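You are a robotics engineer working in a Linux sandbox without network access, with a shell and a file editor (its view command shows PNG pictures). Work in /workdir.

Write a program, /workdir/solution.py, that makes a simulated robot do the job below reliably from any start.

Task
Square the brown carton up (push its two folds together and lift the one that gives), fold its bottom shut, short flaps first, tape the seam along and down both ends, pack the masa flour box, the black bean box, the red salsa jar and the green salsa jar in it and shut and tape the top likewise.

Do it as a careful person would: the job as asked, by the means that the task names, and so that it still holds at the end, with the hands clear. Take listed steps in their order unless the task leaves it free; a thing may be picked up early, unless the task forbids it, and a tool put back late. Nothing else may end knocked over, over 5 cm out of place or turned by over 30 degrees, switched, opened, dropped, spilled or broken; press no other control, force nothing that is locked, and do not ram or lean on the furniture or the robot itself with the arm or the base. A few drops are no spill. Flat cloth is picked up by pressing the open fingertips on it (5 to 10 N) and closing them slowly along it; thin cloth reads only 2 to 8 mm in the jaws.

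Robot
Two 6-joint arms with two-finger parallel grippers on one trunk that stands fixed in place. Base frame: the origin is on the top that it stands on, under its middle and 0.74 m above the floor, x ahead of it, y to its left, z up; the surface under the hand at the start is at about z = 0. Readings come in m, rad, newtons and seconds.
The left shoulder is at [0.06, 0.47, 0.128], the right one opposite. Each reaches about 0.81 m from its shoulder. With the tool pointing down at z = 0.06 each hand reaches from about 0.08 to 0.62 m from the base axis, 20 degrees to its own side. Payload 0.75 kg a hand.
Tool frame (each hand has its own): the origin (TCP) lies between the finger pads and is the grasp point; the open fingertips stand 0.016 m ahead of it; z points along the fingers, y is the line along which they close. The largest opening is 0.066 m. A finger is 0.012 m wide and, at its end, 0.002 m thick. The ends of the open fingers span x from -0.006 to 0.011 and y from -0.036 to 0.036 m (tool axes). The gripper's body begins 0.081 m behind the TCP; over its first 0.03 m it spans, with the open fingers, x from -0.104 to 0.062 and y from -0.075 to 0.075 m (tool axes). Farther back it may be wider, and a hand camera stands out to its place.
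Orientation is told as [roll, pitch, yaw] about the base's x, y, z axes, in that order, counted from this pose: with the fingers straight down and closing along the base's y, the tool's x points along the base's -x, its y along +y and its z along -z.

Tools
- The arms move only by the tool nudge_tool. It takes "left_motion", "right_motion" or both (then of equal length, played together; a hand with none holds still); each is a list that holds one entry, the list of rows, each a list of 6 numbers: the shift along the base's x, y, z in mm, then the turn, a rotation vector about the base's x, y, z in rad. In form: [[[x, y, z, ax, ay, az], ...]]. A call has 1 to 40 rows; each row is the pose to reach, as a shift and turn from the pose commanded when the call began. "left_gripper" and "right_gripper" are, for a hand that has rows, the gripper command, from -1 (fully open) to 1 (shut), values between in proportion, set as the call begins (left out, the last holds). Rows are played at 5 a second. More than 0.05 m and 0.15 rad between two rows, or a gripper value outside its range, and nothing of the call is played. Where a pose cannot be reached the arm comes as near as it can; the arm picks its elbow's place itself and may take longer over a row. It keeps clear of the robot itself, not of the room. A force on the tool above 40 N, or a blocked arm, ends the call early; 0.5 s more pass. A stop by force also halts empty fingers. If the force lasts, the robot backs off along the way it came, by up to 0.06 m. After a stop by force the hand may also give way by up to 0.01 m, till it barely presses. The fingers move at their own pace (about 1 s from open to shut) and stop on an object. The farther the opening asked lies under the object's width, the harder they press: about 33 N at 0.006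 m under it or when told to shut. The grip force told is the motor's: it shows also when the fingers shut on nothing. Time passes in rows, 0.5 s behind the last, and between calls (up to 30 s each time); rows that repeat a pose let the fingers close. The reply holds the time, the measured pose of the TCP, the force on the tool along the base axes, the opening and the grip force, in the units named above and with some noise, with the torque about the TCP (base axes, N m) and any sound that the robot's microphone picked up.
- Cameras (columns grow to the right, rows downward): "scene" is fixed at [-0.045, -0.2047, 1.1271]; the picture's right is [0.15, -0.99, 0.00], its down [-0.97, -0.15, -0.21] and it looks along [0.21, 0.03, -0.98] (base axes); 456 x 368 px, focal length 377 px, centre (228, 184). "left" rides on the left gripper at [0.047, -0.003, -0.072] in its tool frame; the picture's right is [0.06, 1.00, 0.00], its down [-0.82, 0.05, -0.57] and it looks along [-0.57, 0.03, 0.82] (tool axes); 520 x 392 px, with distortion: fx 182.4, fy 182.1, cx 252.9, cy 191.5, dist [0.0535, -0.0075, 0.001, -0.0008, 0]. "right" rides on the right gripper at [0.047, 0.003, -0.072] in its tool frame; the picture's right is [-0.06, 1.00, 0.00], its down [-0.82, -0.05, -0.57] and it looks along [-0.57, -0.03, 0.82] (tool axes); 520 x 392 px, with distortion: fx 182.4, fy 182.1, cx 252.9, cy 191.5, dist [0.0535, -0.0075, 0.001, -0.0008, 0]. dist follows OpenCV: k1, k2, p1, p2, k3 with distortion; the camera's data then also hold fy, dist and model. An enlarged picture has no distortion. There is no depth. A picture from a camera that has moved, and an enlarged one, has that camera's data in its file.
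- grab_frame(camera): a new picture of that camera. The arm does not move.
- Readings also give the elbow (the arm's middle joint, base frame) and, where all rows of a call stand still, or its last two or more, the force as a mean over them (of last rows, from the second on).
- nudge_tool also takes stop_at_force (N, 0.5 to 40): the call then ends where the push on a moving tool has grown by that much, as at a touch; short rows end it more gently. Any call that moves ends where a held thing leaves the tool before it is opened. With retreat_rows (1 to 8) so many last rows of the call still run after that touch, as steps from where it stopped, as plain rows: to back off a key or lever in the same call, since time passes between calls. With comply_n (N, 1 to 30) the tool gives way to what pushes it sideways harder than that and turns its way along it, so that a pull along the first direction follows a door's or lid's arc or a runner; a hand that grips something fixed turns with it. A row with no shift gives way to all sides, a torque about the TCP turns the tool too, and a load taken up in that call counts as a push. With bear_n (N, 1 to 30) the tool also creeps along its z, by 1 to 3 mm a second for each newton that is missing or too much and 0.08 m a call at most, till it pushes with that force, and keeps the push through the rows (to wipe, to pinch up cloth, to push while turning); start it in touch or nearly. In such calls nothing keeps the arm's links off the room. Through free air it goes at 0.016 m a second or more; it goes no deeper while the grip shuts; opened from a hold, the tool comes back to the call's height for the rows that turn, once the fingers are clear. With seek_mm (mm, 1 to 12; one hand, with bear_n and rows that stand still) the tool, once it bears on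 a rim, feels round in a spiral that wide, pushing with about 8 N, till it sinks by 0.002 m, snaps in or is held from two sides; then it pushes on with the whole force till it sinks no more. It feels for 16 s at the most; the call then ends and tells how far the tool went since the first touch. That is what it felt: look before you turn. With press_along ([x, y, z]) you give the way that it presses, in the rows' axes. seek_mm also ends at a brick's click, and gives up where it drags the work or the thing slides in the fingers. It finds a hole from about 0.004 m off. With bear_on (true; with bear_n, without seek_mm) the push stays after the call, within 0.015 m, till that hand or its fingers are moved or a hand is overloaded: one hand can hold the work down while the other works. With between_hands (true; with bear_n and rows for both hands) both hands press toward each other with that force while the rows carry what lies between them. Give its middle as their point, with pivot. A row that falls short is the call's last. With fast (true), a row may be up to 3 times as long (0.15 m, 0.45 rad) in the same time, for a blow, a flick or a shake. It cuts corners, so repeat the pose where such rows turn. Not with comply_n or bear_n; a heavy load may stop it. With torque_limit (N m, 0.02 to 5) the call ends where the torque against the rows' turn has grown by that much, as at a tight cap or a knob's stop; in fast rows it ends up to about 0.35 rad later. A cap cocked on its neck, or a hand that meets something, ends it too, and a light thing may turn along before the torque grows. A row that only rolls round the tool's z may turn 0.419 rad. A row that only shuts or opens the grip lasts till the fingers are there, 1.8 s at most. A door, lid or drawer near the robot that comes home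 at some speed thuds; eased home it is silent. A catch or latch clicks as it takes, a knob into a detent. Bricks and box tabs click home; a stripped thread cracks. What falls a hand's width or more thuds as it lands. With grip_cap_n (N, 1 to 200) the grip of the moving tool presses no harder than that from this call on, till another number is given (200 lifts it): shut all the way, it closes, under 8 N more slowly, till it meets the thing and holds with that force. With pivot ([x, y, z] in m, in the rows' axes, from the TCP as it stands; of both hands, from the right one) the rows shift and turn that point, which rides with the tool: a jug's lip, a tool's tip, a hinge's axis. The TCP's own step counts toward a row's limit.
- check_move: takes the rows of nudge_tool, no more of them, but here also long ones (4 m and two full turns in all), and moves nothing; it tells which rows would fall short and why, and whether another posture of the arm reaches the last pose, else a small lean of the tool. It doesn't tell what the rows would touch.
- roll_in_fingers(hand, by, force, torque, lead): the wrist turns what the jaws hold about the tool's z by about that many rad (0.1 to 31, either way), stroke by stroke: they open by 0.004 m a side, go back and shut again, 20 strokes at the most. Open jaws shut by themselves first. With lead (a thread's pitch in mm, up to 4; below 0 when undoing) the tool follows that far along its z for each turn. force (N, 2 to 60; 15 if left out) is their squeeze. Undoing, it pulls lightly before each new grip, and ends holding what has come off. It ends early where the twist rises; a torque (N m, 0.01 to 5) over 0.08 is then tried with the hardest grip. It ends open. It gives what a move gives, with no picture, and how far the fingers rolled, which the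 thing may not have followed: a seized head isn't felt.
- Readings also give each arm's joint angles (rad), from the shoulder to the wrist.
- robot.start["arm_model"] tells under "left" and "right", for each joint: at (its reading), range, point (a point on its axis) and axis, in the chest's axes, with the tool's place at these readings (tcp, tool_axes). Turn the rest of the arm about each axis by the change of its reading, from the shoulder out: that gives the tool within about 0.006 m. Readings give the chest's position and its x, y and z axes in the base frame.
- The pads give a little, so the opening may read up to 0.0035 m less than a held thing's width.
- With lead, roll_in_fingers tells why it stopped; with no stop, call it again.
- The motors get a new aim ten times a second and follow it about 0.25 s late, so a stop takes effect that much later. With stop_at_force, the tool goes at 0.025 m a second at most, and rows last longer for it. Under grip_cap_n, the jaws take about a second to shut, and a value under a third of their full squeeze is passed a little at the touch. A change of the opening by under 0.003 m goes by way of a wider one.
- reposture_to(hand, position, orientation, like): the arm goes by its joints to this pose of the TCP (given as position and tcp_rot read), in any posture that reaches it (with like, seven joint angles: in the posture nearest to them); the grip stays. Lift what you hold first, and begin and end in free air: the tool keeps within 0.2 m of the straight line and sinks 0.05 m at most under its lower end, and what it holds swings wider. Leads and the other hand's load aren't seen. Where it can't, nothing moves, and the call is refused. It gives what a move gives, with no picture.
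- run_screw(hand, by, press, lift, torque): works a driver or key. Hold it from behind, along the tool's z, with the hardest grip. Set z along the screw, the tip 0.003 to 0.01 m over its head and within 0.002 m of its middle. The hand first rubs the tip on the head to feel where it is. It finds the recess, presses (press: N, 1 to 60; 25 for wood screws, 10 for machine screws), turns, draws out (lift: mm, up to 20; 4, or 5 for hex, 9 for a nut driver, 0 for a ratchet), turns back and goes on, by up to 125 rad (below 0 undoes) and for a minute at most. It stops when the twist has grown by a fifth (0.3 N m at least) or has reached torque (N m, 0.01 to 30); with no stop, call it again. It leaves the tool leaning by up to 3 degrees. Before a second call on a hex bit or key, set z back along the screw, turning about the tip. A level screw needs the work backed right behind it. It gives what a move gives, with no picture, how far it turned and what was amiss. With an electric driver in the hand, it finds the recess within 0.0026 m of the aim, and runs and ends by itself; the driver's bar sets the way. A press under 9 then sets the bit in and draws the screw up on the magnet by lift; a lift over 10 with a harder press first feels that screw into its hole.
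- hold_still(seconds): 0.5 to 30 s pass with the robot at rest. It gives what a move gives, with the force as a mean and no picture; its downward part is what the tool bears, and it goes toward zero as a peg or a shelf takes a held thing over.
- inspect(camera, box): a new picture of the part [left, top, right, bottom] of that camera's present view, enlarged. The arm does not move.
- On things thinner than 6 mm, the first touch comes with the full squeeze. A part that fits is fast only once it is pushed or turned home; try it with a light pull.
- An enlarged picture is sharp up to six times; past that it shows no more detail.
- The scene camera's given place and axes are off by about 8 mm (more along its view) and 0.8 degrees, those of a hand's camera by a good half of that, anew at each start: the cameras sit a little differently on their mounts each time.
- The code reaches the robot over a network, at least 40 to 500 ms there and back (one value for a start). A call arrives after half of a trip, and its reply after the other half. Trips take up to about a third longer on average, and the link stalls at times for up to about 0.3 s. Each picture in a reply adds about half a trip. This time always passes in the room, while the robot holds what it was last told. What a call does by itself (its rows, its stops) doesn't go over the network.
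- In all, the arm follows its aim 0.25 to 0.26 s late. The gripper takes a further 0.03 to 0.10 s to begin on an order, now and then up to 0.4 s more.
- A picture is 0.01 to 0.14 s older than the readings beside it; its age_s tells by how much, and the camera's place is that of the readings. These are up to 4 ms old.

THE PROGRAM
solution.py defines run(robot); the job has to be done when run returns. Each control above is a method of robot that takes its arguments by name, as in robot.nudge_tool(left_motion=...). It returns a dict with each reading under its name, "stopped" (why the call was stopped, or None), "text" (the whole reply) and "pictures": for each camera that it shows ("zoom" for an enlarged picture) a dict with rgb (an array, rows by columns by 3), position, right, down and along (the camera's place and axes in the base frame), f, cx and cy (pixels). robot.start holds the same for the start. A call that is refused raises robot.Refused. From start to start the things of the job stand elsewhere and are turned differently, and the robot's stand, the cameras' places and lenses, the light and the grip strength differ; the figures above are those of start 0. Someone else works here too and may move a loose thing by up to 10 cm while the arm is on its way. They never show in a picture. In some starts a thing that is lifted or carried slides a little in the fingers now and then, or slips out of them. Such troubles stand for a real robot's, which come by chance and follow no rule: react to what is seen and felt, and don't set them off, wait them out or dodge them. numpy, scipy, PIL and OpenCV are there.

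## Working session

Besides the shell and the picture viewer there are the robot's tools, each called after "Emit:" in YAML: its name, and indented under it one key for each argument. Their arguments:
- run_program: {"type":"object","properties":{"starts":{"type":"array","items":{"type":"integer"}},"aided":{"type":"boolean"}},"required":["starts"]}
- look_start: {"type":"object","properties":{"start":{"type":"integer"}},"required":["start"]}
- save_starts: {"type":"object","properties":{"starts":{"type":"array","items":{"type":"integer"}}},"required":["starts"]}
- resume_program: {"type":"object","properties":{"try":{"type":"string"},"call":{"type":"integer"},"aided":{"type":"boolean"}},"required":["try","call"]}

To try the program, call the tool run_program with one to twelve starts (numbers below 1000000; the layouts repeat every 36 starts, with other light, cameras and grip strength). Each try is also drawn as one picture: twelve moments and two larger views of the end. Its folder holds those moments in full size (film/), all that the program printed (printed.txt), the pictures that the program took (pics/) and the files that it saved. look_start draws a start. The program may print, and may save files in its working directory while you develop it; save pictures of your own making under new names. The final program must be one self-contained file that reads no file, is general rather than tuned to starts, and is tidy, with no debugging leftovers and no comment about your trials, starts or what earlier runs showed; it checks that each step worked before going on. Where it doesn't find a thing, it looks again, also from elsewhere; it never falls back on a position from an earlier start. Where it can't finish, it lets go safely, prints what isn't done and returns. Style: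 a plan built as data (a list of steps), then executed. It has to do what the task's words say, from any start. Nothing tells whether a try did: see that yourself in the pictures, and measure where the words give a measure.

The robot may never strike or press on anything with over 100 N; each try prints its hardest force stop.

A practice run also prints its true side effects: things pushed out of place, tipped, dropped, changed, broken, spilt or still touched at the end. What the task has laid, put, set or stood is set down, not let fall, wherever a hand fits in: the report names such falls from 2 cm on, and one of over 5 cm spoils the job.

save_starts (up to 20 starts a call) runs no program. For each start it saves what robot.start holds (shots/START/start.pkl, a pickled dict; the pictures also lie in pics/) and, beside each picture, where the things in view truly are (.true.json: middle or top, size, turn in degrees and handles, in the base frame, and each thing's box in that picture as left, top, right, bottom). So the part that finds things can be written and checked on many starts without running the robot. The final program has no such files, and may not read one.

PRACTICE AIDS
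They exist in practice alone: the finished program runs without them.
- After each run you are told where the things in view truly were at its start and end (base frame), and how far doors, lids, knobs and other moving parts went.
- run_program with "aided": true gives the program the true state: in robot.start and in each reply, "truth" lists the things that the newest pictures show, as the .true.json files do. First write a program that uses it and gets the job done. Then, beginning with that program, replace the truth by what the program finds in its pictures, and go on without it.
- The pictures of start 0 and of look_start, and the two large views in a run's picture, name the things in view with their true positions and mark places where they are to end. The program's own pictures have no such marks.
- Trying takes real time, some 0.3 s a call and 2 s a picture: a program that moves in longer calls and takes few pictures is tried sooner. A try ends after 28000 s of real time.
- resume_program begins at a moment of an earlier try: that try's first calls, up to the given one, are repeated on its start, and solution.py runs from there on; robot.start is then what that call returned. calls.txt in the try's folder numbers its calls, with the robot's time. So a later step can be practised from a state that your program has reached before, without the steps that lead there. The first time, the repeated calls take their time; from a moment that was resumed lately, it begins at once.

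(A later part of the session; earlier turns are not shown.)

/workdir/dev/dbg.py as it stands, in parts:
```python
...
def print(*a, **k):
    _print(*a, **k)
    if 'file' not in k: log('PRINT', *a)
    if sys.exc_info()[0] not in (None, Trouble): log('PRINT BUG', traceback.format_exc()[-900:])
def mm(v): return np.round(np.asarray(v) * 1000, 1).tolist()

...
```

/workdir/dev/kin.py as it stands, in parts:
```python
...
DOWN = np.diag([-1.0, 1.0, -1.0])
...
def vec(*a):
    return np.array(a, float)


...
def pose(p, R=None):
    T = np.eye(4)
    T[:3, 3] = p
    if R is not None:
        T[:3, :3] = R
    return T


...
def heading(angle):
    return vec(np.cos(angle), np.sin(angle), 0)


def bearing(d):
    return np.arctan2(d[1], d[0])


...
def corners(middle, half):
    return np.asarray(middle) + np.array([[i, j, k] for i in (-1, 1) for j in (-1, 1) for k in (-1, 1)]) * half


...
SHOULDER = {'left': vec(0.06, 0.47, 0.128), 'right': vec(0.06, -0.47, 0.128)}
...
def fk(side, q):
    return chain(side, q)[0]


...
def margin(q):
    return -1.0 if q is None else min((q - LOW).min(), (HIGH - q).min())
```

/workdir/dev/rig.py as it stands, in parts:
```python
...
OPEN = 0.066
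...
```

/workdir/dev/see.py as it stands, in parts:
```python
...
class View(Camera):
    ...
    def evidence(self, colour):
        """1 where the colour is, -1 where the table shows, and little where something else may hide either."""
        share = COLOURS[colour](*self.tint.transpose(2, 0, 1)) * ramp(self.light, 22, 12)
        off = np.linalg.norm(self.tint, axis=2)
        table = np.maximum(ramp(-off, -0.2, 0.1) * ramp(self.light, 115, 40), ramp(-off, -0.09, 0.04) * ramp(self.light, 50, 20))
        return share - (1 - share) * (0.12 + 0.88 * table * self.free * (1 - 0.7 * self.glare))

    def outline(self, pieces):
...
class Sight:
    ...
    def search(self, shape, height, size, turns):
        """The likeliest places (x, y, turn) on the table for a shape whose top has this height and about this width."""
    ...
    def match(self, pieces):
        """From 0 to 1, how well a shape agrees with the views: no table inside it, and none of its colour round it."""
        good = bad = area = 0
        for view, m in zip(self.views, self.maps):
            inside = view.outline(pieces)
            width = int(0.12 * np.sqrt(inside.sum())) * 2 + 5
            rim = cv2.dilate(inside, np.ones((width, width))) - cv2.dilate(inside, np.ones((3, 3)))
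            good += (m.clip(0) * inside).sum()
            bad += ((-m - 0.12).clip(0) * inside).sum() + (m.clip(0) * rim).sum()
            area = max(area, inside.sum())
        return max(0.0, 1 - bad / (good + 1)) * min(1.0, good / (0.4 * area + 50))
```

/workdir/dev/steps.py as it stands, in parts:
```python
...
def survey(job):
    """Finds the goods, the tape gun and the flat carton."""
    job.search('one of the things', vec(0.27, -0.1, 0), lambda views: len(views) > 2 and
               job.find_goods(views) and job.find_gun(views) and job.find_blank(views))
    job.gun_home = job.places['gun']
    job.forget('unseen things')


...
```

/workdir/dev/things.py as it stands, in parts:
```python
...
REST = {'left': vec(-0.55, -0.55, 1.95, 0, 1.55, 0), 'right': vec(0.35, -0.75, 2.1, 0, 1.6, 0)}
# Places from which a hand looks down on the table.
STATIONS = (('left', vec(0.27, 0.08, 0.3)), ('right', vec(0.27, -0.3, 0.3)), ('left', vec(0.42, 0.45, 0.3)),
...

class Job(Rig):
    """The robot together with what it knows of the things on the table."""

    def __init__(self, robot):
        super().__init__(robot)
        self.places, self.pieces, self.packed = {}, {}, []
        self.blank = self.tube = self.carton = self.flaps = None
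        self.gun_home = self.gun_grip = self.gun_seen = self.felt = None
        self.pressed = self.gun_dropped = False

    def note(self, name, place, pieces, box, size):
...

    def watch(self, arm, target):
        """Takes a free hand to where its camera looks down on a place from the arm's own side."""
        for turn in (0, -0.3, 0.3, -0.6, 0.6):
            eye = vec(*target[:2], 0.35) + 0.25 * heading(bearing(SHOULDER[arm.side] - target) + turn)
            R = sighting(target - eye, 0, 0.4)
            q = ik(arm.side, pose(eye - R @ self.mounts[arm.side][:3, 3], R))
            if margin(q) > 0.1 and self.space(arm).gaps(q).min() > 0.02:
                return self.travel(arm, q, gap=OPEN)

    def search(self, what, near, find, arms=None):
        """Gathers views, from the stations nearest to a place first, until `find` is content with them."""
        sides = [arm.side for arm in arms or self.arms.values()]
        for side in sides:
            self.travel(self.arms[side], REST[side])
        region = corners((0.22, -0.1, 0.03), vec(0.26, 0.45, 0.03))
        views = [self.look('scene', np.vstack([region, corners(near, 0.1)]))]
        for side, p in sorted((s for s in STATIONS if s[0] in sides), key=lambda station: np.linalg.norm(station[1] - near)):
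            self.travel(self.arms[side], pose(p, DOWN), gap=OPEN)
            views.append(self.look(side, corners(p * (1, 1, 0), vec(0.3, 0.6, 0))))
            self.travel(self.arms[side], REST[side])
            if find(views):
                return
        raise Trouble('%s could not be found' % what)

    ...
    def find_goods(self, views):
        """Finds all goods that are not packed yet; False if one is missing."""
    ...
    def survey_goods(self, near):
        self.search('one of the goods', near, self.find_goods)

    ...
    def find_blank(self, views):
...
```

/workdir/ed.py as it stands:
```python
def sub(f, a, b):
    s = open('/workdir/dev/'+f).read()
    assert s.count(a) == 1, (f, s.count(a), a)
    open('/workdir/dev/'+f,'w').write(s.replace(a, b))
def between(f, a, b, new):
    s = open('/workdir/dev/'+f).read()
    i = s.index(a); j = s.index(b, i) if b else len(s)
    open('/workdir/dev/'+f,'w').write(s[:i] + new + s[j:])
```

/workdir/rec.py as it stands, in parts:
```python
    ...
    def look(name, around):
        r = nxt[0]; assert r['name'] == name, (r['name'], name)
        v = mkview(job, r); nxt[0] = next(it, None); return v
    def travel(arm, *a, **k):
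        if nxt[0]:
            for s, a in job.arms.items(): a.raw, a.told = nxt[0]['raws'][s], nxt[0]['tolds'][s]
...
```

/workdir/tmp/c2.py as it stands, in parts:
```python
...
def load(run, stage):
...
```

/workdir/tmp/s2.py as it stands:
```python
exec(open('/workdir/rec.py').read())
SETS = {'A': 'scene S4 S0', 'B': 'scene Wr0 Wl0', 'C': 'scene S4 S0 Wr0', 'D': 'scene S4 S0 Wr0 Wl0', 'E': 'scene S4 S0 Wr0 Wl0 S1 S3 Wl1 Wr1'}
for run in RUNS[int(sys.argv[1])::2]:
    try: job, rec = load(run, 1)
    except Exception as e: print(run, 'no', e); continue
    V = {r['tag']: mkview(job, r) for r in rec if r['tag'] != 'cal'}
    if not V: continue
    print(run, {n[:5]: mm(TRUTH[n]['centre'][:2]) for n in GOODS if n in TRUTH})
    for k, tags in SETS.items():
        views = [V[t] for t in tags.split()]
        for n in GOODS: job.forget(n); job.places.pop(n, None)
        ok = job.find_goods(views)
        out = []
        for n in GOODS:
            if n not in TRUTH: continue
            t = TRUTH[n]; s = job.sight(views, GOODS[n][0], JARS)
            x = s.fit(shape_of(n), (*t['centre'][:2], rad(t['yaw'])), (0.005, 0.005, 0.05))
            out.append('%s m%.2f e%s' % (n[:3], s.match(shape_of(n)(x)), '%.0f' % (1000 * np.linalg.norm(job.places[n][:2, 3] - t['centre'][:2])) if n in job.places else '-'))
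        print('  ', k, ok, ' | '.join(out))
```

```bash
cd /workdir && cat dev/steps2.py
```

```text
def turn_over(job):
    """Holds the carton by its long walls and turns it onto its taped bottom."""
    C = job.carton
    s = C[:3, 1]

    def held(level, roll, dip, half=0.076, force=8):
        turns = [rot(s, rad(roll + lead)) @ aim(d, Z) @ ry(rad(-dip)) for d, lead in ((-s, 25), (s, 0))]
        return clamp(job, vec(*C[:2, 3], level) - 0.012 * rot(s, rad(roll))[:, 2], s, half, turns, force)

    way = [held(ON_FLAPS, 0, 15, 0.11, 0), held(ON_FLAPS, 0, 15), *[held(0.185, roll, 0) for roll in range(0, 181, 30)],
           held(0.085, 180, -15), held(ON_BOTTOM - 0.003, 180, -15), held(ON_BOTTOM, 180, -15, 0.1, 0)]
    job.travel_both(way)
    job.settle(job.left, job.right)
    job.move_both(way[1], speed=0.04)
    job.move_both(*way[2:-2], speed=0.1)
    job.move_both(*way[-2:], speed=0.05)
    job.note_carton(flat(ground(C), ON_BOTTOM), (0, 0, 0, 0))


def spread(job, names):
    """Bends two facing flaps outward, so that they leave room for the hand."""
    C = job.carton
    back, tilts, end = (Y, (15, 22), -90) if 'left' in names else (-X, (0, 15), -52)

    def pushed(angle, up=0.0):
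        return [C @ tips(on_flap(name, angle, 0.058, -0.006) + up * Z, aim(rot(np.cross(FLAPS[name][0], Z), rad(tilt)) @ -Z, back))
                for name, tilt in zip(names, tilts)]

    way = [pushed(20, 0.04)] + [pushed(angle) for angle in np.linspace(20, end, 8)]
    job.travel_both(way)
    job.settle(job.left, job.right)
    job.move_both(*way[1:], speed=0.06)
    job.move_both(*way[-2:2:-1], way[0])
    job.note_carton(C, [0.4 * end if name in names else angle for name, angle in job.flaps.items()])


def open_wide(job):
    """Bends all four top flaps outward."""
    for names, least in ((('left', 'right'), -25), (('far', 'near'), -6)):
        if max(job.flaps[name] for name in names) > least:
            job.rest()
            spread(job, names)
    job.see_carton()
    if max(job.flaps['left'], job.flaps['right']) > -25:
        raise Trouble('the long flaps do not stay open')


# ---- Shutting ----

def fold_short_flaps(job):
    """Folds a short flap in with a finger of each hand; the left hand then holds both down."""
    left, right, C = job.left, job.right, job.carton

    def far(angle, up=0.0):
        radius, y = np.interp(angle, (15, 55), (0.06, 0.069)), np.interp(angle, (15, 42), (0.01, 0.027))
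        return C @ finger(on_flap('far', angle, radius, 0.001) + (0, y, up - 0.001), slant(-Y, np.interp(angle, (15, 70), (76, 90))), X)

    def near(angle, up=0.0):
        radius, spin = np.interp(angle, (-10, 40), (0.058, 0.035)), np.interp(angle, (-40, 10), (-22, 0))
        return C @ finger(on_flap('near', angle, radius, 0.001) + (0, -0.038, up - 0.001), slant(heading(rad(90 + spin)), 90), X)

    if min(job.flaps['far'], job.flaps['near']) < 70:
        angles = [(-42, -45), (-25, -27), (-10, -10), (15, 10), (42, 35)]
        angles = [a for a in angles if a[0] > min(job.flaps['far'], job.flaps['near']) - 36] or angles[-1:]
        way = [(far(angles[0][0], 0.04), near(angles[0][1] - 5, 0.05))] + [(far(a), near(b)) for a, b in angles]
        # The first stroke breaks the creases; in the second, easier one the fingers slide to their places.
        way += [(far(55), near(55)), (far(70), near(75, -0.002)), (far(82), near(96, -0.006)), (far(90, -0.014), near(96, -0.008))] * 2
        job.travel_both(way)
        job.settle(left, right)
        job.move_both(way[1], speed=0.05)
        if max(arm.T[2, 3] - T[2, 3] for arm, T in zip((left, right), way[1])) > 0.008:
            raise Trouble('a finger came down on a short flap')
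        job.move_both(*way[2:], speed=0.05)
        job.move(right, *[shift(near(90, up), -back * C[:3, 0]) for up, back in ((0.006, 0.008), (0.012, 0.03), (0.06, 0.045))])
    elif job.flaps['left'] < 12:
        job.travel(left, far(90, 0.1), far(90), gap=OPEN)
        job.settle(left)
    else:
        return
    job.move(left, far(90, -0.03), speed=0.05)
    if left.T[2, 3] > far(90, 0.005)[2, 3]:
        raise Trouble('the short flaps are not shut')
    job.note_carton(C, (90, 90, job.flaps['right'], job.flaps['left']))
    job.pressed = True


def fold_long_flaps(job):
    """Folds the right flap over the short ones; the right hand then straddles that edge while the left flap is folded."""
    left, right, C = job.left, job.right, job.carton
    if min(job.flaps['right'], job.flaps['left']) > 35:
        return

    def pushed(name, angle, radius, dip, x):
        return C @ tips(on_flap(name, angle, radius, 0.004) + (x, 0, -0.001), slant(FLAPS[name][0], dip))

    def sweep(name):
        return np.linspace(max(job.flaps[name] - 28, -72), 100, 14)

    def astride(spin, tilt, up=0.0):
        d = rz(rad(-spin)) @ -X
        R = rot(np.cross(d, Z), rad(tilt)) @ rz(rad(-spin)) @ slant(Y, 90)
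        return C @ finger(vec(-0.024, -0.024, TOP + up), R, d)

    def held_down(poses, force):
        return [right.pressing(T, -force * Z) for T in poses]

    way = [pushed('right', angle, np.interp(angle, (45, 90), (0.062, 0.051)), 18, 0.01) for angle in sweep('right')]
    upright = [pushed('right', 90, 0.051, dip, 0.01) for dip in (18, 42, 66, 90)]
    upright += [astride(spin, tilt) for spin, tilt in ((10, -4), (40, -4), (75, -4), (90, 5), (90, 36))]
    job.travel(right, shift(way[0], -0.02 * C[:3, 1]), *way, *upright, gap=OPEN)
    job.move(right, *way, *held_down(upright[:1], 10), speed=0.06)
    if right.T[2, 3] - upright[0][2, 3] > 0.015:
        raise Trouble('the right flap is not shut')
    job.note_carton(C, (90, 90, 90, job.flaps['left']))
    if job.pressed:
        job.move(left, shift(left.aimed, 0.06 * Z), shift(left.aimed, 0.125 * Z + 0.03 * C[:3, 1]))
        job.pressed = False
    way = [pushed('left', angle, 0.062, 61, -0.02) for angle in sweep('left')]
    beside = shift(way[0], 0.02 * C[:3, 1])
    job.travel(left, shift(beside, 0.06 * Z + 0.05 * C[:3, 1]), beside, *way, gap=OPEN)
    job.move(right, *held_down(upright, 8), *held_down(upright[-1:], 13), speed=0.08, spin=0.5)
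    job.move(left, shift(beside, 0.05 * Z), beside, speed=0.1)
    job.move(left, *way, speed=0.06)
    job.move(left, *way[:-8:-2], shift(way[-7], 0.04 * Z + 0.04 * C[:3, 1]))
    job.move(right, *[shift(astride(90, 36, up), -out * C[:3, 1]) for up, out in ((0.015, 0.003), (0.045, 0.02), (0.075, 0.06))], speed=0.08)
    job.note_carton(C, (87, 87, 48, 48))


def hold_seam(job):
    """Presses the long flaps shut with the left hand, and looks that they are."""
    if job.pressed:
        return
    bring_to_spot(job, 1.25)
    if min(job.flaps['near'], job.flaps['far']) < 65 or min(job.flaps.values()) < 25:
        raise Trouble('a flap stands open')
    press_seam(job, -0.055)
    job.see_carton([job.right])
    if min(job.flaps.values()) < 70 or abs(at(inv(job.carton), job.left.T[:3, 3])[1]) > 0.018:
        raise Trouble('the long flaps are not shut')


def press_seam(job, x):
    """Presses the two left fingertips on the long flaps, one on each side of the seam."""
    arm, C = job.left, job.carton
    R = aim(rot(Y, rad(-7)) @ -Z, X) if x < 0 else aim(-Z, -X)
    aside = FLAP / 2 * (np.sin(rad(job.flaps['right'])) - np.sin(rad(job.flaps['left'])))
    way = [C @ tips(vec(x, y, TOP + up), rot(X, rad(-tilt)) @ R) for y, up, tilt in ((aside, 0.07, 16), (aside, 0.045, 9), (0, -0.001, 0))]
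    job.travel(arm, *way, gap=OPEN)
    job.settle(arm)
    job.move(arm, way[1], arm.pressing(way[2], -16 * Z), speed=0.06)
    if abs(arm.T[2, 3] - way[2][2, 3]) > 0.01:
        raise Trouble('the long flaps are not shut')
    job.note_carton(C, (90, 90, 90, 90))
    job.pressed = True


def leave_seam(job):
    arm, start = job.left, job.left.T
    job.move(arm, shift(start, 0.01 * Z), speed=0.05)
    job.move(arm, *[shift(start, job.carton[:3, :3] @ by) for by in ((0, 0.01, 0.04), (0.018, 0.07, 0.055), (0.03, 0.18, 0.08))])
    job.pressed = False


# ---- Taping ----

# Where the roller lands, in the carton's frame; the way that the card faces there; how the handle leans.
SEAM = [(vec(x, 0, 0.066), Z, np.interp(x, (-0.1, 0.02, 0.1), (30, -5, 5))) for x in 0.09625 - 0.0175 * np.arange(12)]
WALL = [(vec(-0.123, 0, z), -X, lean) for z, lean in ((0.04, 95), (0.023, 93), (0.005, 90))]


def gun_at(job, p, lean):
    """The tool pose that has the roller at p, and the handle leaning toward the near end by some degrees."""
    # At the near wall the wrist is near the end of its travel, the more so when the gun has swung between the fingers.
    yaw = np.interp(lean, (35, 60), (0, np.clip(job.gun_grip[0, 2] + 0.09, 0, 0.26)))
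    R = rz(yaw) @ ry(rad(-lean)) @ np.column_stack([-Z, X, -Y])
    return job.carton @ pose(p + (-0.02 * yaw, 0.005, 0), R) @ shift(job.gun_grip, -job.felt * X)


def gun_way(job, G):
    """Tool poses that tip the lying gun up over its roller's edge and bring it, hanging, beside the carton."""
    edge = pose(at(G, (0.012, 0, -0.029)))
    way = [shift(edge, up * Z) @ pose(0, rot(G[:3, 1], rad(angle))) @ inv(edge) @ G @ job.gun_grip
           for angle, up in ((0, 0), (15, 0.002), (30, 0.002), (45, 0.003), (60, 0.01))]
    beside = gun_at(job, vec(0.02, -0.15, 0.15 - job.carton[2, 3]), 0)
    return way + [shift(blend(way[-1], beside, 0.25), 0.015 * Z), beside]


def locate_gun(job):
    """Looks at the lying gun from above its handle."""
    arm = job.right
    job.gun_grip, job.gun_seen, job.felt = GUN_GRIP, np.zeros(5), 0.0
    for _ in range(4):
        G = job.places['gun']
        job.travel(arm, shift(G @ GUN_GRIP, 0.08 * Z), *gun_way(job, G), gap=0.05)
        if not job.see_gun():
            job.search('the tape gun', G[:3, 3], job.find_gun, [arm])
        elif apart(job.places['gun'] @ GUN_GRIP, G @ GUN_GRIP)[0] < 0.012:
            break
    else:
        raise Trouble('the tape gun is not where it was')
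    # A gun that somebody has moved belongs where it now lies; a short way may also be the flat carton's doing.
    if gun_is_out(job) and not job.gun_dropped:
        job.gun_home = blend(job.gun_home, job.places['gun'], 1 if gun_is_out(job, 2) else 0.5)


def gun_is_out(job, slack=1):
    distance, angle = apart(job.places['gun'] @ pose(GUN_MIDDLE), job.gun_home @ pose(GUN_MIDDLE))
    return distance > 0.03 * slack or angle > rad(20) * slack


def raise_gun(job):
    """Grips the gun's handle and raises it."""
    arm, G = job.right, job.places['gun']
    way = gun_way(job, G)
    job.move(arm, shift(way[0], 0.04 * Z))
    job.settle(arm)
    job.move(arm, way[0], speed=0.08)
    job.grip(arm, 0)
    check_gun(job)
    job.see_gun_grip()
    job.forget('gun', 'handle')
    arm.holds, arm.burden = 'gun', vec(-0.06, 0, 0, 0.3)
    job.move(arm, *way[1:5], speed=0.1)
    arm.burden = vec(-0.06, 0, 0, 0.45)
    job.move(arm, *way[5:])


def check_gun(job):
    if not 0.017 < job.right.gap < 0.03:
        raise Trouble('the tape gun is not between the fingers')


def dab(job, p, normal, lean):
    """Presses the roller down on one place until tape is heard to come off the roll; False if it never is."""
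    arm, along = job.right, np.cross(normal, Y)
    for force, aside, ahead in ((7, 0, 0), (9, 0, 0.004), (10, -0.007, -0.004), (10, 0.007, 0)):
        spot, roller, facing = p + aside * Y + ahead * along, inv(job.gun_grip)[:3, 3], job.carton[:3, :3] @ normal
        touch = gun_at(job, spot, lean)
        on = arm.pressing(touch, -force * facing, roller)
        job.move(arm, shift(touch, 0.007 * facing), on, on, speed=0.06, spin=0.4)
        # Where the roller is held up tells how much longer the gun is than it looks.
        heard, early = job.heard, (at(arm.T, roller) - at(touch, roller)) @ facing + 0.002
        job.felt = np.clip(job.felt + early, -0.012, 0.018)
        job.move(arm, gun_at(job, spot + 0.007 * normal, lean), speed=0.06)
        check_gun(job)
        if 'rip' in heard + job.heard:
            return True
        job.see_gun_grip()
    return False


def lay(job, landings):
    """Sticks the tape down on a row of places, of which one may be missed."""
    misses = 0
    for landing in landings:
        misses += not dab(job, *landing)
        if misses > 1:
            raise Trouble('the tape does not stick')


def guide(job, *stops, speed=0.06):
    """Takes the roller through places (x, z, lean) over the seam, or (x, z, lean, y) beside it."""
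    job.see_gun_grip()
    job.move(job.right, *[gun_at(job, vec(x, sum(y), z), lean) for x, z, lean, *y in stops], speed=speed, spin=0.5)


def tape_seam(job):
    """Lays a strip along the seam; the left hand makes way and then holds the carton behind the gun."""
    guide(job, (0.06, 0.085, 0, -0.13), (0.096, 0.085, 5, -0.03), speed=0.1)
    guide(job, (0.096, 0.08, 5))
    lay(job, SEAM[:5])
    leave_seam(job)
    job.see_gun_grip()
    lay(job, SEAM[5:])
    press_seam(job, 0.06)


def overlap(job):
    """Starts a second strip on the end of the first."""
    guide(job, (-0.08, 0.085, 25, -0.13), (-0.08, 0.082, 25), speed=0.1)
    job.see_gun_grip()
    lay(job, SEAM[-2:])


def tape_near_end(job):
    """Takes the strip down the near wall, tears it off, and looks that it holds."""
    guide(job, (-0.1, 0.075, 35), (-0.129, 0.073, 60), (-0.131, 0.045, 95))
    lay(job, WALL)
    guide(job, (-0.135, 0.005, 75), (-0.145, 0.003, 30), (-0.16, 0.003, 15), (-0.16, 0.05, 15, -0.12))
    if 'snap' not in job.heard:
        raise Trouble('the tape was not heard to part')
    guide(job, (-0.1, 0.06, 10, -0.15), speed=0.1)
    leave_seam(job)
    job.see_carton([job.left])
    if min(job.flaps.values()) < 70:
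        raise Trouble('the tape does not hold the flaps')


def swap_ends(job):
    """Counts the far end as the near one, so that the carton has half a turn to go to its spot."""
    job.note_carton(job.carton @ pose(0, rz(np.pi)), job.flaps.values())


def put_gun_back(job):
    """Lays the gun down where it belongs."""
    arm = job.right
    if not arm.holds:
        locate_gun(job)
        if not gun_is_out(job):
            return
        raise_gun(job)
    job.travel(arm, *gun_way(job, job.gun_home)[:3:-1])
    job.see_gun_grip()
    way = gun_way(job, shift(job.gun_home, 0.001 * Z))
    job.move(arm, *way[:3:-1])
    arm.burden = vec(-0.06, 0, 0, 0.3)
    job.move(arm, *way[3::-1], speed=0.08)
    release(job, arm, 0.05)
    job.note_gun(job.gun_home)
    job.move(arm, shift(way[0], 0.08 * Z))
    job.gun_dropped = not job.see_gun() or gun_is_out(job)
    if job.gun_dropped:
        raise Trouble('the tape gun does not lie in its place')
```

```bash
cd /workdir && cat > tmp/p.py <<'E'
import sys; sys.path.insert(0,'/workdir')
from ed import *
between('things.py', "# Places from which a hand looks down", "\n\nclass Job", '''# Lookouts for a search: the hand, the place that it looks at, and how far back from there its camera stands.
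STATIONS = (('right', vec(0.15, -0.03, 0), 0.25), ('left', vec(0.15, 0, 0), 0.25), ('left', vec(0.3, 0.05, 0), 0.25),
            ('right', vec(0.3, -0.1, 0), 0.25), ('right', vec(0.36, -0.38, 0), 0.13), ('right', vec(0.33, -0.3, 0), 0.17),
            ('left', vec(0.46, 0.47, 0), 0.2), ('left', vec(0.4, 0.3, 0), 0.2))
''')
sub('things.py', "def watch(self, arm, target):", "def watch(self, arm, target, back=0.25):")
sub('things.py', "+ 0.25 * heading(bearing(SHOULDER", "+ back * heading(bearing(SHOULDER")
sub('things.py', """        for side, p in sorted(""", """        for side, p, back in sorted(""")
sub('things.py', """            self.travel(self.arms[side], pose(p, DOWN), gap=OPEN)
            views.append(self.look(side, corners(p * (1, 1, 0), vec(0.3, 0.6, 0))))
""", """            self.watch(self.arms[side], p, back)
            views.append(self.look(side, corners(p, vec(0.3, 0.3, 0))))
""")
sub('things.py', """        self.search('one of the goods', near, self.find_goods)""", """        self.search('one of the goods', near, lambda views: len(views) > 2 and self.find_goods(views))""")
between('steps.py', "    job.search('one of the things'", "    job.gun_home", """    job.search('the tape gun', vec(0.33, -0.4, 0), job.find_gun)
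    job.search('one of the things', vec(0.15, -0.05, 0), lambda views: len(views) > 2 and job.find_goods(views) and job.find_blank(views))
""")
sub('see.py', """        return share - (1 - share) * (0.12 + 0.88 * table * self.free * (1 - 0.7 * self.glare))
""", """        found = share - (1 - share) * (0.12 + 0.88 * table * self.free * (1 - 0.7 * self.glare))
        # A lid that mirrors the light is as white as the table.
        if colour == 'gold':
            found[(cv2.dilate(self.rgb.min(2), np.ones((7, 7))) > 215) & (found < 0)] = 0
        return found
""")
sub('see.py', "area = max(area, inside.sum())", "area = max(area, inside[m != 0].sum())")
E
python tmp/p.py; sed -i 's/^SETS = /log = lambda *a: None\nSETS = /; s/        print(.  ., k, ok.*/        res.append("%s%s %s" % (k, "" if ok else "!", " ".join(o[4:] for o in out[2:])))/; s/^    print(run, {n.*/    res = []/' tmp/s2.py; echo "    print(run[-2:], ' | '.join(res))" >> tmp/s2.py; (python tmp/s2.py 0 > tmp/o0 & python tmp/s2.py 1 > tmp/o1; wait); cat tmp/o0 tmp/o1 | cut -c1-200
python - <<'E'
import json,glob,numpy as np
G=[]
for f in sorted(glob.glob('/workdir/shots/*/pics/*scene.true.json')):
    d=json.load(open(f)); d=d if isinstance(d,list) else d.get('things',d)
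    for t in d:
        if t['name']=='red tape gun': G.append(t['centre'][:2]+[t['yaw']])
G=np.array(G); print(len(G), G.min(0), G.max(0))
E
```

```text
14 A m0.88 e8 m0.98 e10 | B m0.91 e7 m0.96 e9 | C m0.90 e8 m0.98 e9 | D m0.89 e8 m0.97 e9 | E m0.92 e7 m0.97 e9
37 A m0.99 e5 m0.94 e2 | B m0.98 e6 m0.96 e3 | C m0.99 e5 m0.96 e2 | D m0.98 e6 m0.95 e2 | E m0.97 e5 m0.95 e3
40 A! m0.90 e- m0.89 e- | B! m0.00 e- m0.51 e- | C! m0.90 e- m0.89 e- | D! m0.68 e- m0.80 e- | E! m0.46 e- m0.50 e-
42 A m0.99 e6 m0.99 e3 | B m0.96 e8 m0.95 e6 | C m0.99 e6 m0.96 e6 | D m0.97 e6 m0.95 e6 | E m0.96 e6 m0.92 e6
50 A m0.89 e6 m0.97 e8 | B m0.92 e6 m0.98 e8 | C m0.91 e6 m0.96 e8 | D m0.89 e6 m0.97 e8 | E m0.93 e6 m0.97 e8
16 A m0.77 e297 m0.97 e280 | B m0.91 e2 m0.99 e4 | C m0.90 e2 m0.97 e3 | D m0.91 e2 m0.97 e3 | E m0.95 e2 m0.97 e3
39 A m0.95 e2 m0.92 e4 | B m0.98 e2 m0.95 e2 | C m0.96 e2 m0.92 e2 | D m0.96 e2 m0.93 e3 | E m0.95 e2 m0.92 e2
41 A m0.99 e6 m0.97 e5 | B m0.96 e5 m0.98 e4 | C m0.97 e6 m0.96 e5 | D m0.97 e6 m0.96 e4 | E m0.97 e5 m0.96 e4
43 A m0.97 e5 m0.92 e2 | B m0.94 e1 m0.94 e5 | C m0.92 e2 m0.92 e2 | D m0.94 e1 m0.91 e2 | E m0.96 e1 m0.92 e3
52 A m1.00 e3 m0.99 e4 | B m0.98 e3 m0.99 e3 | C m0.98 e4 m0.99 e3 | D m0.98 e3 m0.99 e3 | E m0.98 e2 m0.98 e3
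18 [  0.265  -0.51  -91.   ] [  0.341  -0.318 -81.   ]
```

```bash
cd /workdir && cat > tmp/s4.py <<'E'
exec(open('/workdir/rec.py').read())
for run in ('086_start42', '086_start14', '086_start41'):
    job, rec = load(run, 1)
    out = []
    def travel(arm, q, **k): out.append('%s %s m%.2f' % (arm.side[0], mm(fk(arm.side, q)[:3, 3].round(2)), margin(q))); return True
    job.travel = travel
    for side, p, back in STATIONS:
        if not job.watch(job.arms[side], p, back): out.append('NONE')
    print(out)
E
python tmp/s4.py; cat dry.py; sed -n 60,209p dev/dbg.py
```

```text
['r [120.0, -200.0, 310.0] m0.80', 'l [120.0, 170.0, 300.0] m0.84', 'l [210.0, 200.0, 300.0] m0.84', 'r [210.0, -250.0, 310.0] m0.79', 'r [290.0, -400.0, 290.0] m0.57', 'r [240.0, -360.0, 290.0] m0.61', 'l [330.0, 470.0, 300.0] m0.72', 'l [280.0, 360.0, 300.0] m0.70']
['r [120.0, -200.0, 300.0] m0.80', 'l [120.0, 170.0, 300.0] m0.84', 'l [210.0, 210.0, 300.0] m0.84', 'r [210.0, -250.0, 300.0] m0.80', 'r [290.0, -400.0, 290.0] m0.57', 'r [240.0, -360.0, 290.0] m0.61', 'l [330.0, 470.0, 300.0] m0.72', 'l [280.0, 360.0, 300.0] m0.70']
['r [120.0, -200.0, 310.0] m0.80', 'l [120.0, 170.0, 300.0] m0.84', 'l [210.0, 210.0, 300.0] m0.84', 'r [210.0, -250.0, 310.0] m0.79', 'r [290.0, -400.0, 290.0] m0.57', 'r [240.0, -360.0, 290.0] m0.60', 'l [330.0, 470.0, 300.0] m0.72', 'l [280.0, 360.0, 300.0] m0.70']
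#!/usr/bin/env python3
"""dry.py [layouts...]: kinematic dry run with ideal motion and true perception; reports reach and clearance."""
import sys, os, pickle, numpy as np, json, glob, traceback, collections, re
os.makedirs('/workdir/tmp/dry', exist_ok=True); os.chdir('/workdir/tmp/dry')
src = ''.join(open('/workdir/dev/' + f).read() for f in open('/workdir/dev/parts.txt').read().split() + ['dbg.py'])
src = src.replace("raise Trouble('the short flaps are not shut')", 'pass')
open('/workdir/tmp/dry_src', 'w').write(src)
exec(compile(src, '/workdir/tmp/dry_src', 'exec'))
def start_truth(i):
    out = {}
    for f in glob.glob(f'/workdir/shots/{i}/pics/*.true.json'):
        for t in json.load(open(f))['things']: out[t['name'].replace('brown carton ', '')] = t
    return out
EV, SEEN = [], {}
def log(*a):
    if '~~' in a[0] or a[0] == 'PRINT': EV.append((STAGE[0],) + a)
STAGE = [0]
def call(self, name, **args):
    COUNT[0] += 1
    for a in self.arms.values():
        a.raw = a.goal - a.offset; a.told = fk(a.side, a.raw)
    CLOCK[0] += 0.9 + 0.2 * len((args.get('left_motion') or args.get('right_motion') or [[0] * 5])[0])
    return {'text': 'rip snap', 'stopped': None}
Rig.call = call
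Rig.look = lambda *a: None
Arm.pressing = lambda self, T, *a: T
check_held = check_gun = lambda *a: None
JIT = float(os.environ.get('JIT', 0))
def find_goods(job, views):
    for n in GOODS:
        if n not in job.places: job.note_good(n, vec(*T0[n]['centre'][:2], rad(T0[n]['yaw'])))
    return True
def find_gun(job, views):
    g = T0['red tape gun']; R = rz(rad(g['yaw']))
    job.note_gun(pose(vec(*g['centre'][:2], 0.03) + R @ vec(0.141, -0.055, 0), R)); return True
def find_blank(job, views):
    if job.blank is None:
        k = [k for k in ('back wall', 'back top flap', 'back bottom flap') if k in T0][0]; w = T0[k]
        ax = -np.array(w['axis']) if k == 'back wall' else np.cross(w['axis'], Z) * (1 if 'top' in k else -1)
        x = vec(*(np.array(w['centre']) + 0.075 * np.cross(Z, ax) + ax * {'back wall': 0, 'back top flap': -0.089}.get(k, 0.089))[:2], bearing(ax))
    else: x = job.blank + JIT * RNG.uniform(-1, 1, 3) * (0.01, 0.015, 0.17) - JIT * vec(0, 0, 0.15)
    job.blank = x; job.note('carton', flat(x), blank_shape(x), flat(x), (0.126, 0.181, 0.011, 0)); return True
def find_tube(job, views, guess):
    job.note_tube(guess + (JIT * RNG.uniform(-1, 1, 4) * (0.015, 0.03, 0.1, 0) if guess is job.tube else 0)); return True
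def see_carton(job, watchers=None):
    job.carton_views(job.pieces['carton'], job.arms.values() if watchers is None else watchers)
    if watchers is None:
        x = ground(job.carton); x[:2] = SPOT[:2]; x[2] = SPOT[2] if 0 < x[2] < 0.8 else x[2]
        job.note_carton(flat(x + JIT * RNG.uniform(-1, 1, 3) * (0.0099, 0.0119, 0.06), job.carton[2, 3]), job.flaps.values())
def see_packed(job, n, foot): job.packed.append(n); return True
Job.find_goods, Job.find_gun, Job.find_blank, Job.find_tube, Job.see_carton, Job.see_packed = find_goods, find_gun, find_blank, find_tube, see_carton, see_packed
Job.still_there = Job.see_good = Job.see_gun = lambda *a: True
def sgg(job):
    job.gun_grip = gun_grip_at(JIT * RNG.uniform(-1, 1, 4) * (0.005, 0.003, 0.04, 0.02) - (0, 0, float(os.environ.get('SWING', 0)), 0)); job.right.load = np.c_[at(inv(job.gun_grip), GUN_BALLS[:, :3]), GUN_BALLS[:, 3]]
Job.see_gun_grip = sgg
if 'SPOT' in os.environ: SPOT[:] = eval(os.environ['SPOT']); SPOT[2] = rad(SPOT[2])
def leaflet(job):
    t = T0['carton leaflet']; n = rz(rad(t['yaw'])) @ vec(0, -np.cos(0.6), np.sin(0.6))
    sheet = sheet_pose(np.array(t['centre']), n) @ pose((0, 0, 0.03))
    job.boxes['leaflet'] = (sheet, vec(0.215, 0.16, 0.03, 0))
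def locate_sheet(*a): return None
class Stop(Exception): pass
def adjust(*a): raise Stop
class Robot:
    class Refused(Exception): pass
for i in [int(a) for a in sys.argv[1:]] or range(18):
    T0 = start_truth(i); RNG = np.random.default_rng(i + int(os.environ.get('SEED', 0)))
    robot = Robot(); robot.start = pickle.load(open('/workdir/shots/%d/start.pkl' % i, 'rb'))
    job = Job(robot); del EV[:]; COUNT[0] = CLOCK[0] = 0; times = []
    for k, (what, steps) in enumerate(PLAN):
        job.right.squeeze = float(os.environ.get('SQUEEZE', 22))
        STAGE[0] = k; times.append(round(CLOCK[0]))
        try:
            for step, *args in steps:
                (Job.see_carton if step.__name__ == 'wrapped' else step)(job, *args)
        except Stop: leaflet(job)
        except Trouble as e:
            EV.append((k, 'TROUBLE', str(e), np.round(ground(job.carton), 3).tolist() if job.carton is not None else '', [(f.name, f.line[:60]) for f in traceback.extract_tb(e.__traceback__)[1:3]])); break
    worst = {}
    for e in EV:
        if '~~' in e[1]:
            for n, w in e[4].items():
                if n in GOODS and e[2].split('/')[-2] in ('pick', 'carry') or n == 'table' and w > -30 and e[0] < 4 or n in ('gun', 'handle') and ('raise_gun' in e[2] or 'put_gun' in e[2]): continue
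                key = (e[0], e[2].split('/')[-2] + '/' + e[2].split('/')[-1][:4], e[3][0], n); worst[key] = (max if n == 'JUMP' else min)(worst.get(key, w), w)
    print(i, 'calls', COUNT[0], 'time', round(CLOCK[0]), ' '.join('%d:%s:%s:%s=%s' % (*k, v) for k, v in worst.items() if SEEN.get(k) != v), *[e for e in EV if e[1] == 'TROUBLE'])
    SEEN.update(worst)
print(times)
    pickle.dump(d, open('ck%d.pkl' % COUNT[0], 'wb'))

def restore(robot, run, n):
    d = pickle.load(open(glob.glob('/workdir/runs/%s*/ck%d.pkl' % (run, n))[0], 'rb'))
    rig = Job.__new__(Job); rig.robot = robot; rig.arms = {}
    for s in SIDES:
        rig.arms[s] = Arm.__new__(Arm); rig.arms[s].__dict__.update(d['arms'][s])
    rig.left, rig.right = rig.arms['left'], rig.arms['right']
    rig.__dict__.update(inflate(d['rig'], rig)); COUNT[0] = d['n']
    TRUTH.update(d['truth'])
    for o, ks in [(rig, 'gun_seen felt gun_dropped')] + [(a, 'holds took') for a in rig.arms.values()]:
        for k in ks.split(): o.__dict__.setdefault(k, None)
    if rig.gun_home is None: rig.gun_home = rig.places.get('gun')
    return rig, d['stage']

_play = Rig.play
def _checked(self, joints, gaps=None):
    for a, js in joints.items():
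        sp = self.space(a)
        o = self.other(a)
        worst = np.full(len(sp.names) + 1, 9.0)
        for i, q in enumerate(js):
            if o in joints: sp.other = balls(o.side, joints[o][min(i, len(joints[o]) - 1)], o.load)
            g = sp.gaps(q)
            if os.environ.get('WHO') and g[(sp.names + ['arm']).index(os.environ['WHO'])] < -0.008 if os.environ.get('WHO') in sp.names + ['arm'] else False:
                p, r = balls(a.side, q, a.load); k = os.environ['WHO']
                if k == 'arm':
                    d = np.linalg.norm(p[:, None] - sp.other[0], axis=2) - r[:, None] - sp.other[1]; _print(a.side, i, np.unravel_index(d.argmin(), d.shape), mm(d.min()))
                else:
                    T, size = self.boxes[k]; d = abs(at(inv(T), p)) - size[:3]; d = np.linalg.norm(d.clip(0), axis=1) + d.max(1).clip(None, 0) - r - size[3]; _print(a.side, i, d.argmin(), mm(d.min()), mm(p[d.argmin()]), mm(at(inv(T), p[d.argmin()])))
            worst = np.minimum(worst, g)
        bad = {n: round(w * 1000) for n, w in zip(sp.names + ['arm'], worst) if w < (0.004 if n != 'table' else -0.004) and n != 'carton'}
        jump = np.abs(np.diff([a.goal] + list(js), axis=0)).max()
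        if jump > 0.45: bad['JUMP'] = round(jump, 2)
        names = [f.name for f in traceback.extract_stack()]
        if {'pick', 'carry'} & set(names): bad = {n: w for n, w in bad.items() if w > -10 and n != 'table' and w < 0}
        if 'square_up' in names: bad.pop('table', 0)
        if {'raise_gun', 'put_gun_back'} & set(names): bad = {n: w for n, w in bad.items() if n not in ('gun', 'handle', 'table')}
        if bad.get('arm', -99) > -10: del bad['arm']
        if bad: log('   ~~', '/'.join([f.name for f in traceback.extract_stack()[:-1] if f.name not in ('wrapped', 'perform', 'run', '<module>')][-3:]), a.side, bad)
    names = {f.name for f in traceback.extract_stack()}
    if not TRACE & names or 'travel' in names:
        return _play(self, joints, gaps)
    n, heard = max(len(j) for j in joints.values()), ''
    for i in range(0, n, SPLIT[0]):
        try:
            _play(self, {a: list(j[i:i + SPLIT[0]]) or [j[-1]] for a, j in joints.items()}, gaps)
        finally:
            heard += self.heard; self.look('scene', corners(vec(0.23, 0, 0.1), 0.2))
            log('TRACE', np.round(carton_truth() * (1000, 1000, 1000, 1), 1).tolist() if 'left wall' in TRUTH else '', angles())
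    self.heard = heard
TRACE, SPLIT = set(), [999]
Rig.play = _checked

def fresh(k): return TRUTH.get(k, {}).get('n', -99) > COUNT[0] - 4
def angles():
    return ' '.join('%s=%.0f' % (k.replace(' flap', '').replace(' bottom', 'B').replace(' top', 'T').replace(' wall', 'W'), t['now']) for k, t in sorted(TRUTH.items()) if 'now' in t and fresh(k) and abs(t['now']) > 1.5)
def gun_truth():
    g = TRUTH['red tape gun']; c = np.array(g['centre']); R = rz(np.radians(g['yaw']))
    return pose(vec(c[0], c[1], 0.03) + R @ vec(0.141, -0.055, 0), R)
def carton_truth():
    g = lambda k: np.array(TRUTH[k]['centre'])
    u = g('left wall') - g('right wall')
    return vec(*((g('left wall') + g('right wall')) / 2), np.degrees(wrap(2 * bearing(u)) / 2))

_match = Sight.match
MATCH = []
def _m(self, pieces):
    v = _match(self, pieces); MATCH.append(round(float(v), 2)); return v
Sight.match = _m

def spy(name, say):
    inner = getattr(Job, name)
    def wrapped(job, *a, **k):
        del MATCH[:]; t0 = time.process_time(); out = 'raised'
        try:
            out = inner(job, *a, **k)
            return out
        finally:
            try: text = say(job, *a)
            except Exception as e: text = '(%s)' % type(e).__name__
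            log('SEE', name, out, MATCH, 'cpu %.1f' % (time.process_time() - t0), text)
    setattr(Job, name, wrapped)
def good_text(job, names):
    out = []
    for n in names:
        x = ground(job.places[n]); t = TRUTH.get(n)
        out.append('%s %s' % (n[:5], np.round(x, 3).tolist()) + (' err %s %.1f' % (mm(x[:2] - t['centre'][:2]), 0 if n in JARS else np.degrees(wrap(2 * (x[2] - rad(t['yaw']))) / 2)) if t else ''))
    return '; '.join(out)
def gun_text(job, *a):
    G = job.places['gun']; s = str(np.round(ground(G), 3).tolist())
    if 'red tape gun' in TRUTH:
        E = inv(gun_truth()) @ G; s += ' err at grip %s %.1f' % (mm(at(E, GUN_GRIP[:3, 3]) - GUN_GRIP[:3, 3]), np.degrees(bearing(E[:, 0])))
    return s
def carton_text(job, *a):
    x = ground(job.carton); s = '%s %.1f flaps %s' % (mm(x[:2]), np.degrees(x[2]), [round(v) for v in job.flaps.values()])
    if 'left wall' in TRUTH: s += ' TRUE %s %s' % (np.round(carton_truth() * (1000, 1000, 1000, 1), 1).tolist(), angles())
    return s
def blank_text(job, *a):
    s = str(np.round(job.blank, 3).tolist())
    if 'back wall' in TRUTH:
        w = TRUTH['back wall']; ax = -np.array(w['axis']); s += ' TRUE %s' % np.round(vec(*(np.array(w['centre']) + 0.075 * np.cross(Z, ax))[:2], bearing(ax)), 3).tolist()
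    return s
def grip_text(job, *a):
    H = job.gun_grip; s = 'grip %s alpha %.1f' % (mm(H[:3, 3]), np.degrees(np.arctan2(-H[2, 2], H[0, 2]))) + ' twist %.1f' % np.degrees(job.gun_seen[3])
    if fresh('red tape gun'):
        g = TRUTH['red tape gun']; T = inv(job.right.T @ inv(H))
        s += ' TRUE handle (-234, 37, 0)~%s centre (-141, 55, 0)~%s' % (mm(at(T, g['handles'][0])), mm(at(T, g['centre'])))
    return s
spy('find_goods', lambda job, *a: good_text(job, [n for n in GOODS if n in job.places]))
spy('see_good', lambda job, arm, n: good_text(job, [n]))
spy('see_packed', lambda job, n, foot: n + (' true off %s tilt %s' % (mm(TRUTH[n]['centre'] - foot - GOODS[n][1][2] / 2 * Z), TRUTH[n].get('tilt')) if n in TRUTH else ''))
spy('find_gun', gun_text); spy('see_gun', gun_text); spy('see_gun_grip', grip_text)
spy('find_blank', blank_text); spy('still_there', blank_text)
spy('find_tube', lambda job, *a: '%s %s' % (np.round(job.tube, 3), angles()))
spy('see_carton', carton_text)
_dab = dab
def dab(job, p, normal, lean):
    n = COUNT[0]; r = _dab(job, p, normal, lean); log('DAB', 'top' if normal[2] else 'wall', r, COUNT[0] - n, mm(job.felt)); return r
for _, steps in PLAN:
    for i, st in enumerate(steps):
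        if st[0].__name__ == 'see_carton': steps[i] = (Job.see_carton,)

_back_off = back_off
def back_off(job):
    try:
        n = COUNT[0]
        for name, kw in [('inspect', dict(camera='scene', box=[110, 110, 330, 290])), ('grab_frame', dict(camera='left')), ('grab_frame', dict(camera='right'))]:
            r = job.call(name, **kw)
            from PIL import Image
            Image.fromarray(list(r['pictures'].values())[0]['rgb']).save('fail%d_%s.png' % (n, kw['camera']))
        log('FAILSTATE', *['%s %s F %s' % (a.side, mm(a.T[:3, 3]), a.force.tolist()) for a in job.arms.values()], np.round(carton_truth() * (1000, 1000, 1000, 1), 1).tolist() if 'left wall' in TRUTH and 'right wall' in TRUTH else '', angles())
    except Exception as e:
        log('hook', repr(e))
    _back_off(job)

_perform = perform
def dev_run(robot, resume=None, until=None, attempts=2):
    global ATTEMPTS
    ATTEMPTS = attempts
    for t in robot.start.get('truth') or []:
        TRUTH[t['name'].replace('brown carton ', '')] = t
    job, first = restore(robot, *resume) if resume else (Job(robot), 0)
    for i, stage in list(enumerate(PLAN))[first:until]:
        what = stage.what
        save(job, i); log('STAGE', i, what, 'cpu %.0f' % time.process_time(), 'squeeze', job.right.squeeze)
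        if not _perform(job, stage):
            print('Not done:', what, COUNT[0]); return job
    save(job, i + 1); log('END'); _print('ok', COUNT[0], CLOCK[0])
    return job
```

```bash
cd /workdir && sed -n 24,38p dev/dbg.py; cat runs/08[0-5]*/log.txt | grep -a "SEE find_tube" | cut -d' ' -f5-14 | awk '{printf "%s %s %s; ", $1,$2,$(NF)}' | cut -c1-900; echo; grep -a -A14 "SEE find_blank" runs/085_start42/log.txt | grep -a -B1 -A9 -m1 "square_up" | cut -c1-260
```

```text
_call = Rig.call
def _logged(self, name, **args):
    COUNT[0] += 1
    r = _call(self, name, **args)
    CLOCK[0] = r.get('clock', CLOCK[0])
    for t in r.get('truth') or []:
        TRUTH[t['name'].replace('brown carton ', '')] = dict(t, n=COUNT[0])
    odd = [l for l in r.get('text', '').split('\n') if not l.startswith(('left_', 'right_', 'chest', 'clock')) and 'joints allow' not in l and 'stops so far' not in l]
    if name in ('nudge_tool', 'reposture_to'):
        who = [a for a in self.arms.values() if a.side + '_motion' in args or args.get('hand') == a.side]
        site = [f.name for f in traceback.extract_stack()[:-1] if f.name not in ('_logged', '_checked', 'play', 'wrapped', 'perform', 'run', '<module>')][-3:]
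        log('   ', '/'.join(site), *['%s %s err %s F %s gap %.1f' % (a.side[0].upper(), np.round(a.T[:3, 3], 3).tolist(), mm(a.T[:3, 3] - a.aimed[:3, 3]), a.force.tolist(), a.gap * 1000) for a in who], *(['!!', odd] if odd and name == 'nudge_tool' else []))
    return r
Rig.call = _logged
True [0.97] leftW=100; True [0.98] leftW=79; True [0.97] -0.187; True [0.98] -0.149; True [0.97] leftW=99; True [0.98] leftW=79; True [0.97] -0.148; True [0.98] -0.121; False [0.98] (TypeError); False [0.98] (TypeError); True [0.97] -0.04; True [0.98] -0.041; True [0.97] ]; True [0.98] backW=100; True [0.97] -0.095; True [0.97] -0.078; True [0.98] -0.059; True [0.98] -0.053; True [0.97] leftW=99; True [0.99] -0.006; False [0.94] (TypeError); False [0.95] (TypeError); True [0.95] -0.064; True [0.92] -0.036; True [0.97] leftW=99; True [0.98] leftW=79; True [0.95] -0.366; True [0.98] -0.31; True [0.98] -0.008; True [0.98] -0.005; True [0.97] -0.012; True [0.98] -0.004; True [0.98] -0.026; True [0.98] -0.03; True [0.97] backW=81; True [0.98] leftW=79; True [0.98] -0.028; True [0.84] -0.005; True [0.77] -0.728; False [0.99] -0.158; False [0.99] -0.158; False [0.99] -0.158; False [0.99] -0.158

[162 331s] SEE find_blank True [0.99] cpu 0.9 [0.216, 0.061, -0.032] TRUE [0.21, 0.067, -0.02]
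[163 338s]     square_up/travel_both/travel R [0.214, -0.113, 0.073] err [-0.4, 0.2, 1.3] F [0.6, 0.3, 3.4] gap 65.9
[164 342s]     square_up/travel_both/travel L [0.227, 0.263, 0.055] err [0.5, -0.4, -2.3] F [0.3, -0.6, 3.0] gap 12.2
[165 343s]     dev_run/square_up/move_both L [0.226, 0.263, 0.023] err [-0.5, -0.1, -1.7] F [1.8, -0.9, 3.5] gap 12.2 R [0.216, -0.113, 0.04] err [1.4, -0.5, 0.6] F [-0.7, 1.5, 3.2] gap 65.9
[166 344s]     dev_run/square_up/settle L [0.227, 0.263, 0.025] err [0.6, 0.1, 0.3] F [4.4, -1.1, -4.2] gap 12.2 R [0.215, -0.113, 0.039] err [0.3, 0.1, -0.4] F [1.5, 0.6, 2.3] gap 65.9
[167 346s]     dev_run/square_up/move_both L [0.225, 0.266, 0.017] err [1.1, 0.5, 5.5] F [-5.1, 12.9, 27.1] gap 10.9 R [0.213, -0.115, 0.032] err [1.7, 2.6, 9.6] F [-0.6, -10.1, 25.5] gap 66.0
[168 348s]     dev_run/square_up/move_both L [0.227, 0.258, 0.02] err [1.4, 0.1, 0.9] F [-3.8, 2.5, 1.8] gap 12.3 R [0.213, -0.107, 0.044] err [-1.1, 1.1, 0.3] F [-2.8, -5.1, -0.4] gap 65.8
[169 349s]     dev_run/square_up/settle L [0.226, 0.257, 0.02] err [0.3, -1.1, 1.1] F [-2.4, 2.0, 0.9] gap 12.3 R [0.215, -0.108, 0.044] err [0.5, 0.0, 0.6] F [-3.6, -4.3, 1.0] gap 65.8
[170 350s]     dev_run/square_up/settle L [0.227, 0.258, 0.019] err [1.2, -0.2, -0.1] F [-4.7, 0.6, 1.4] gap 12.3 R [0.215, -0.108, 0.044] err [1.0, -0.5, 0.3] F [-2.3, -5.7, 0.0] gap 65.8
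[171 352s]     dev_run/square_up/settle L [0.224, 0.258, 0.019] err [-2.3, -0.3, -0.4] F [4.9, -0.4, -3.3] gap 12.3 R [0.214, -0.108, 0.042] err [-0.6, -0.2, -0.8] F [0.6, 0.3, 2.9] gap 65.8
[172 353s]     dev_run/square_up/move_both L [0.224, 0.249, 0.017] err [-1.4, 4.5, -1.6] F [-5.2, 14.2, 9.7] gap 12.7 R [0.213, -0.097, 0.04] err [-1.6, -4.2, -3.1] F [-2.8, -11.9, 1.1] gap 65.8
```

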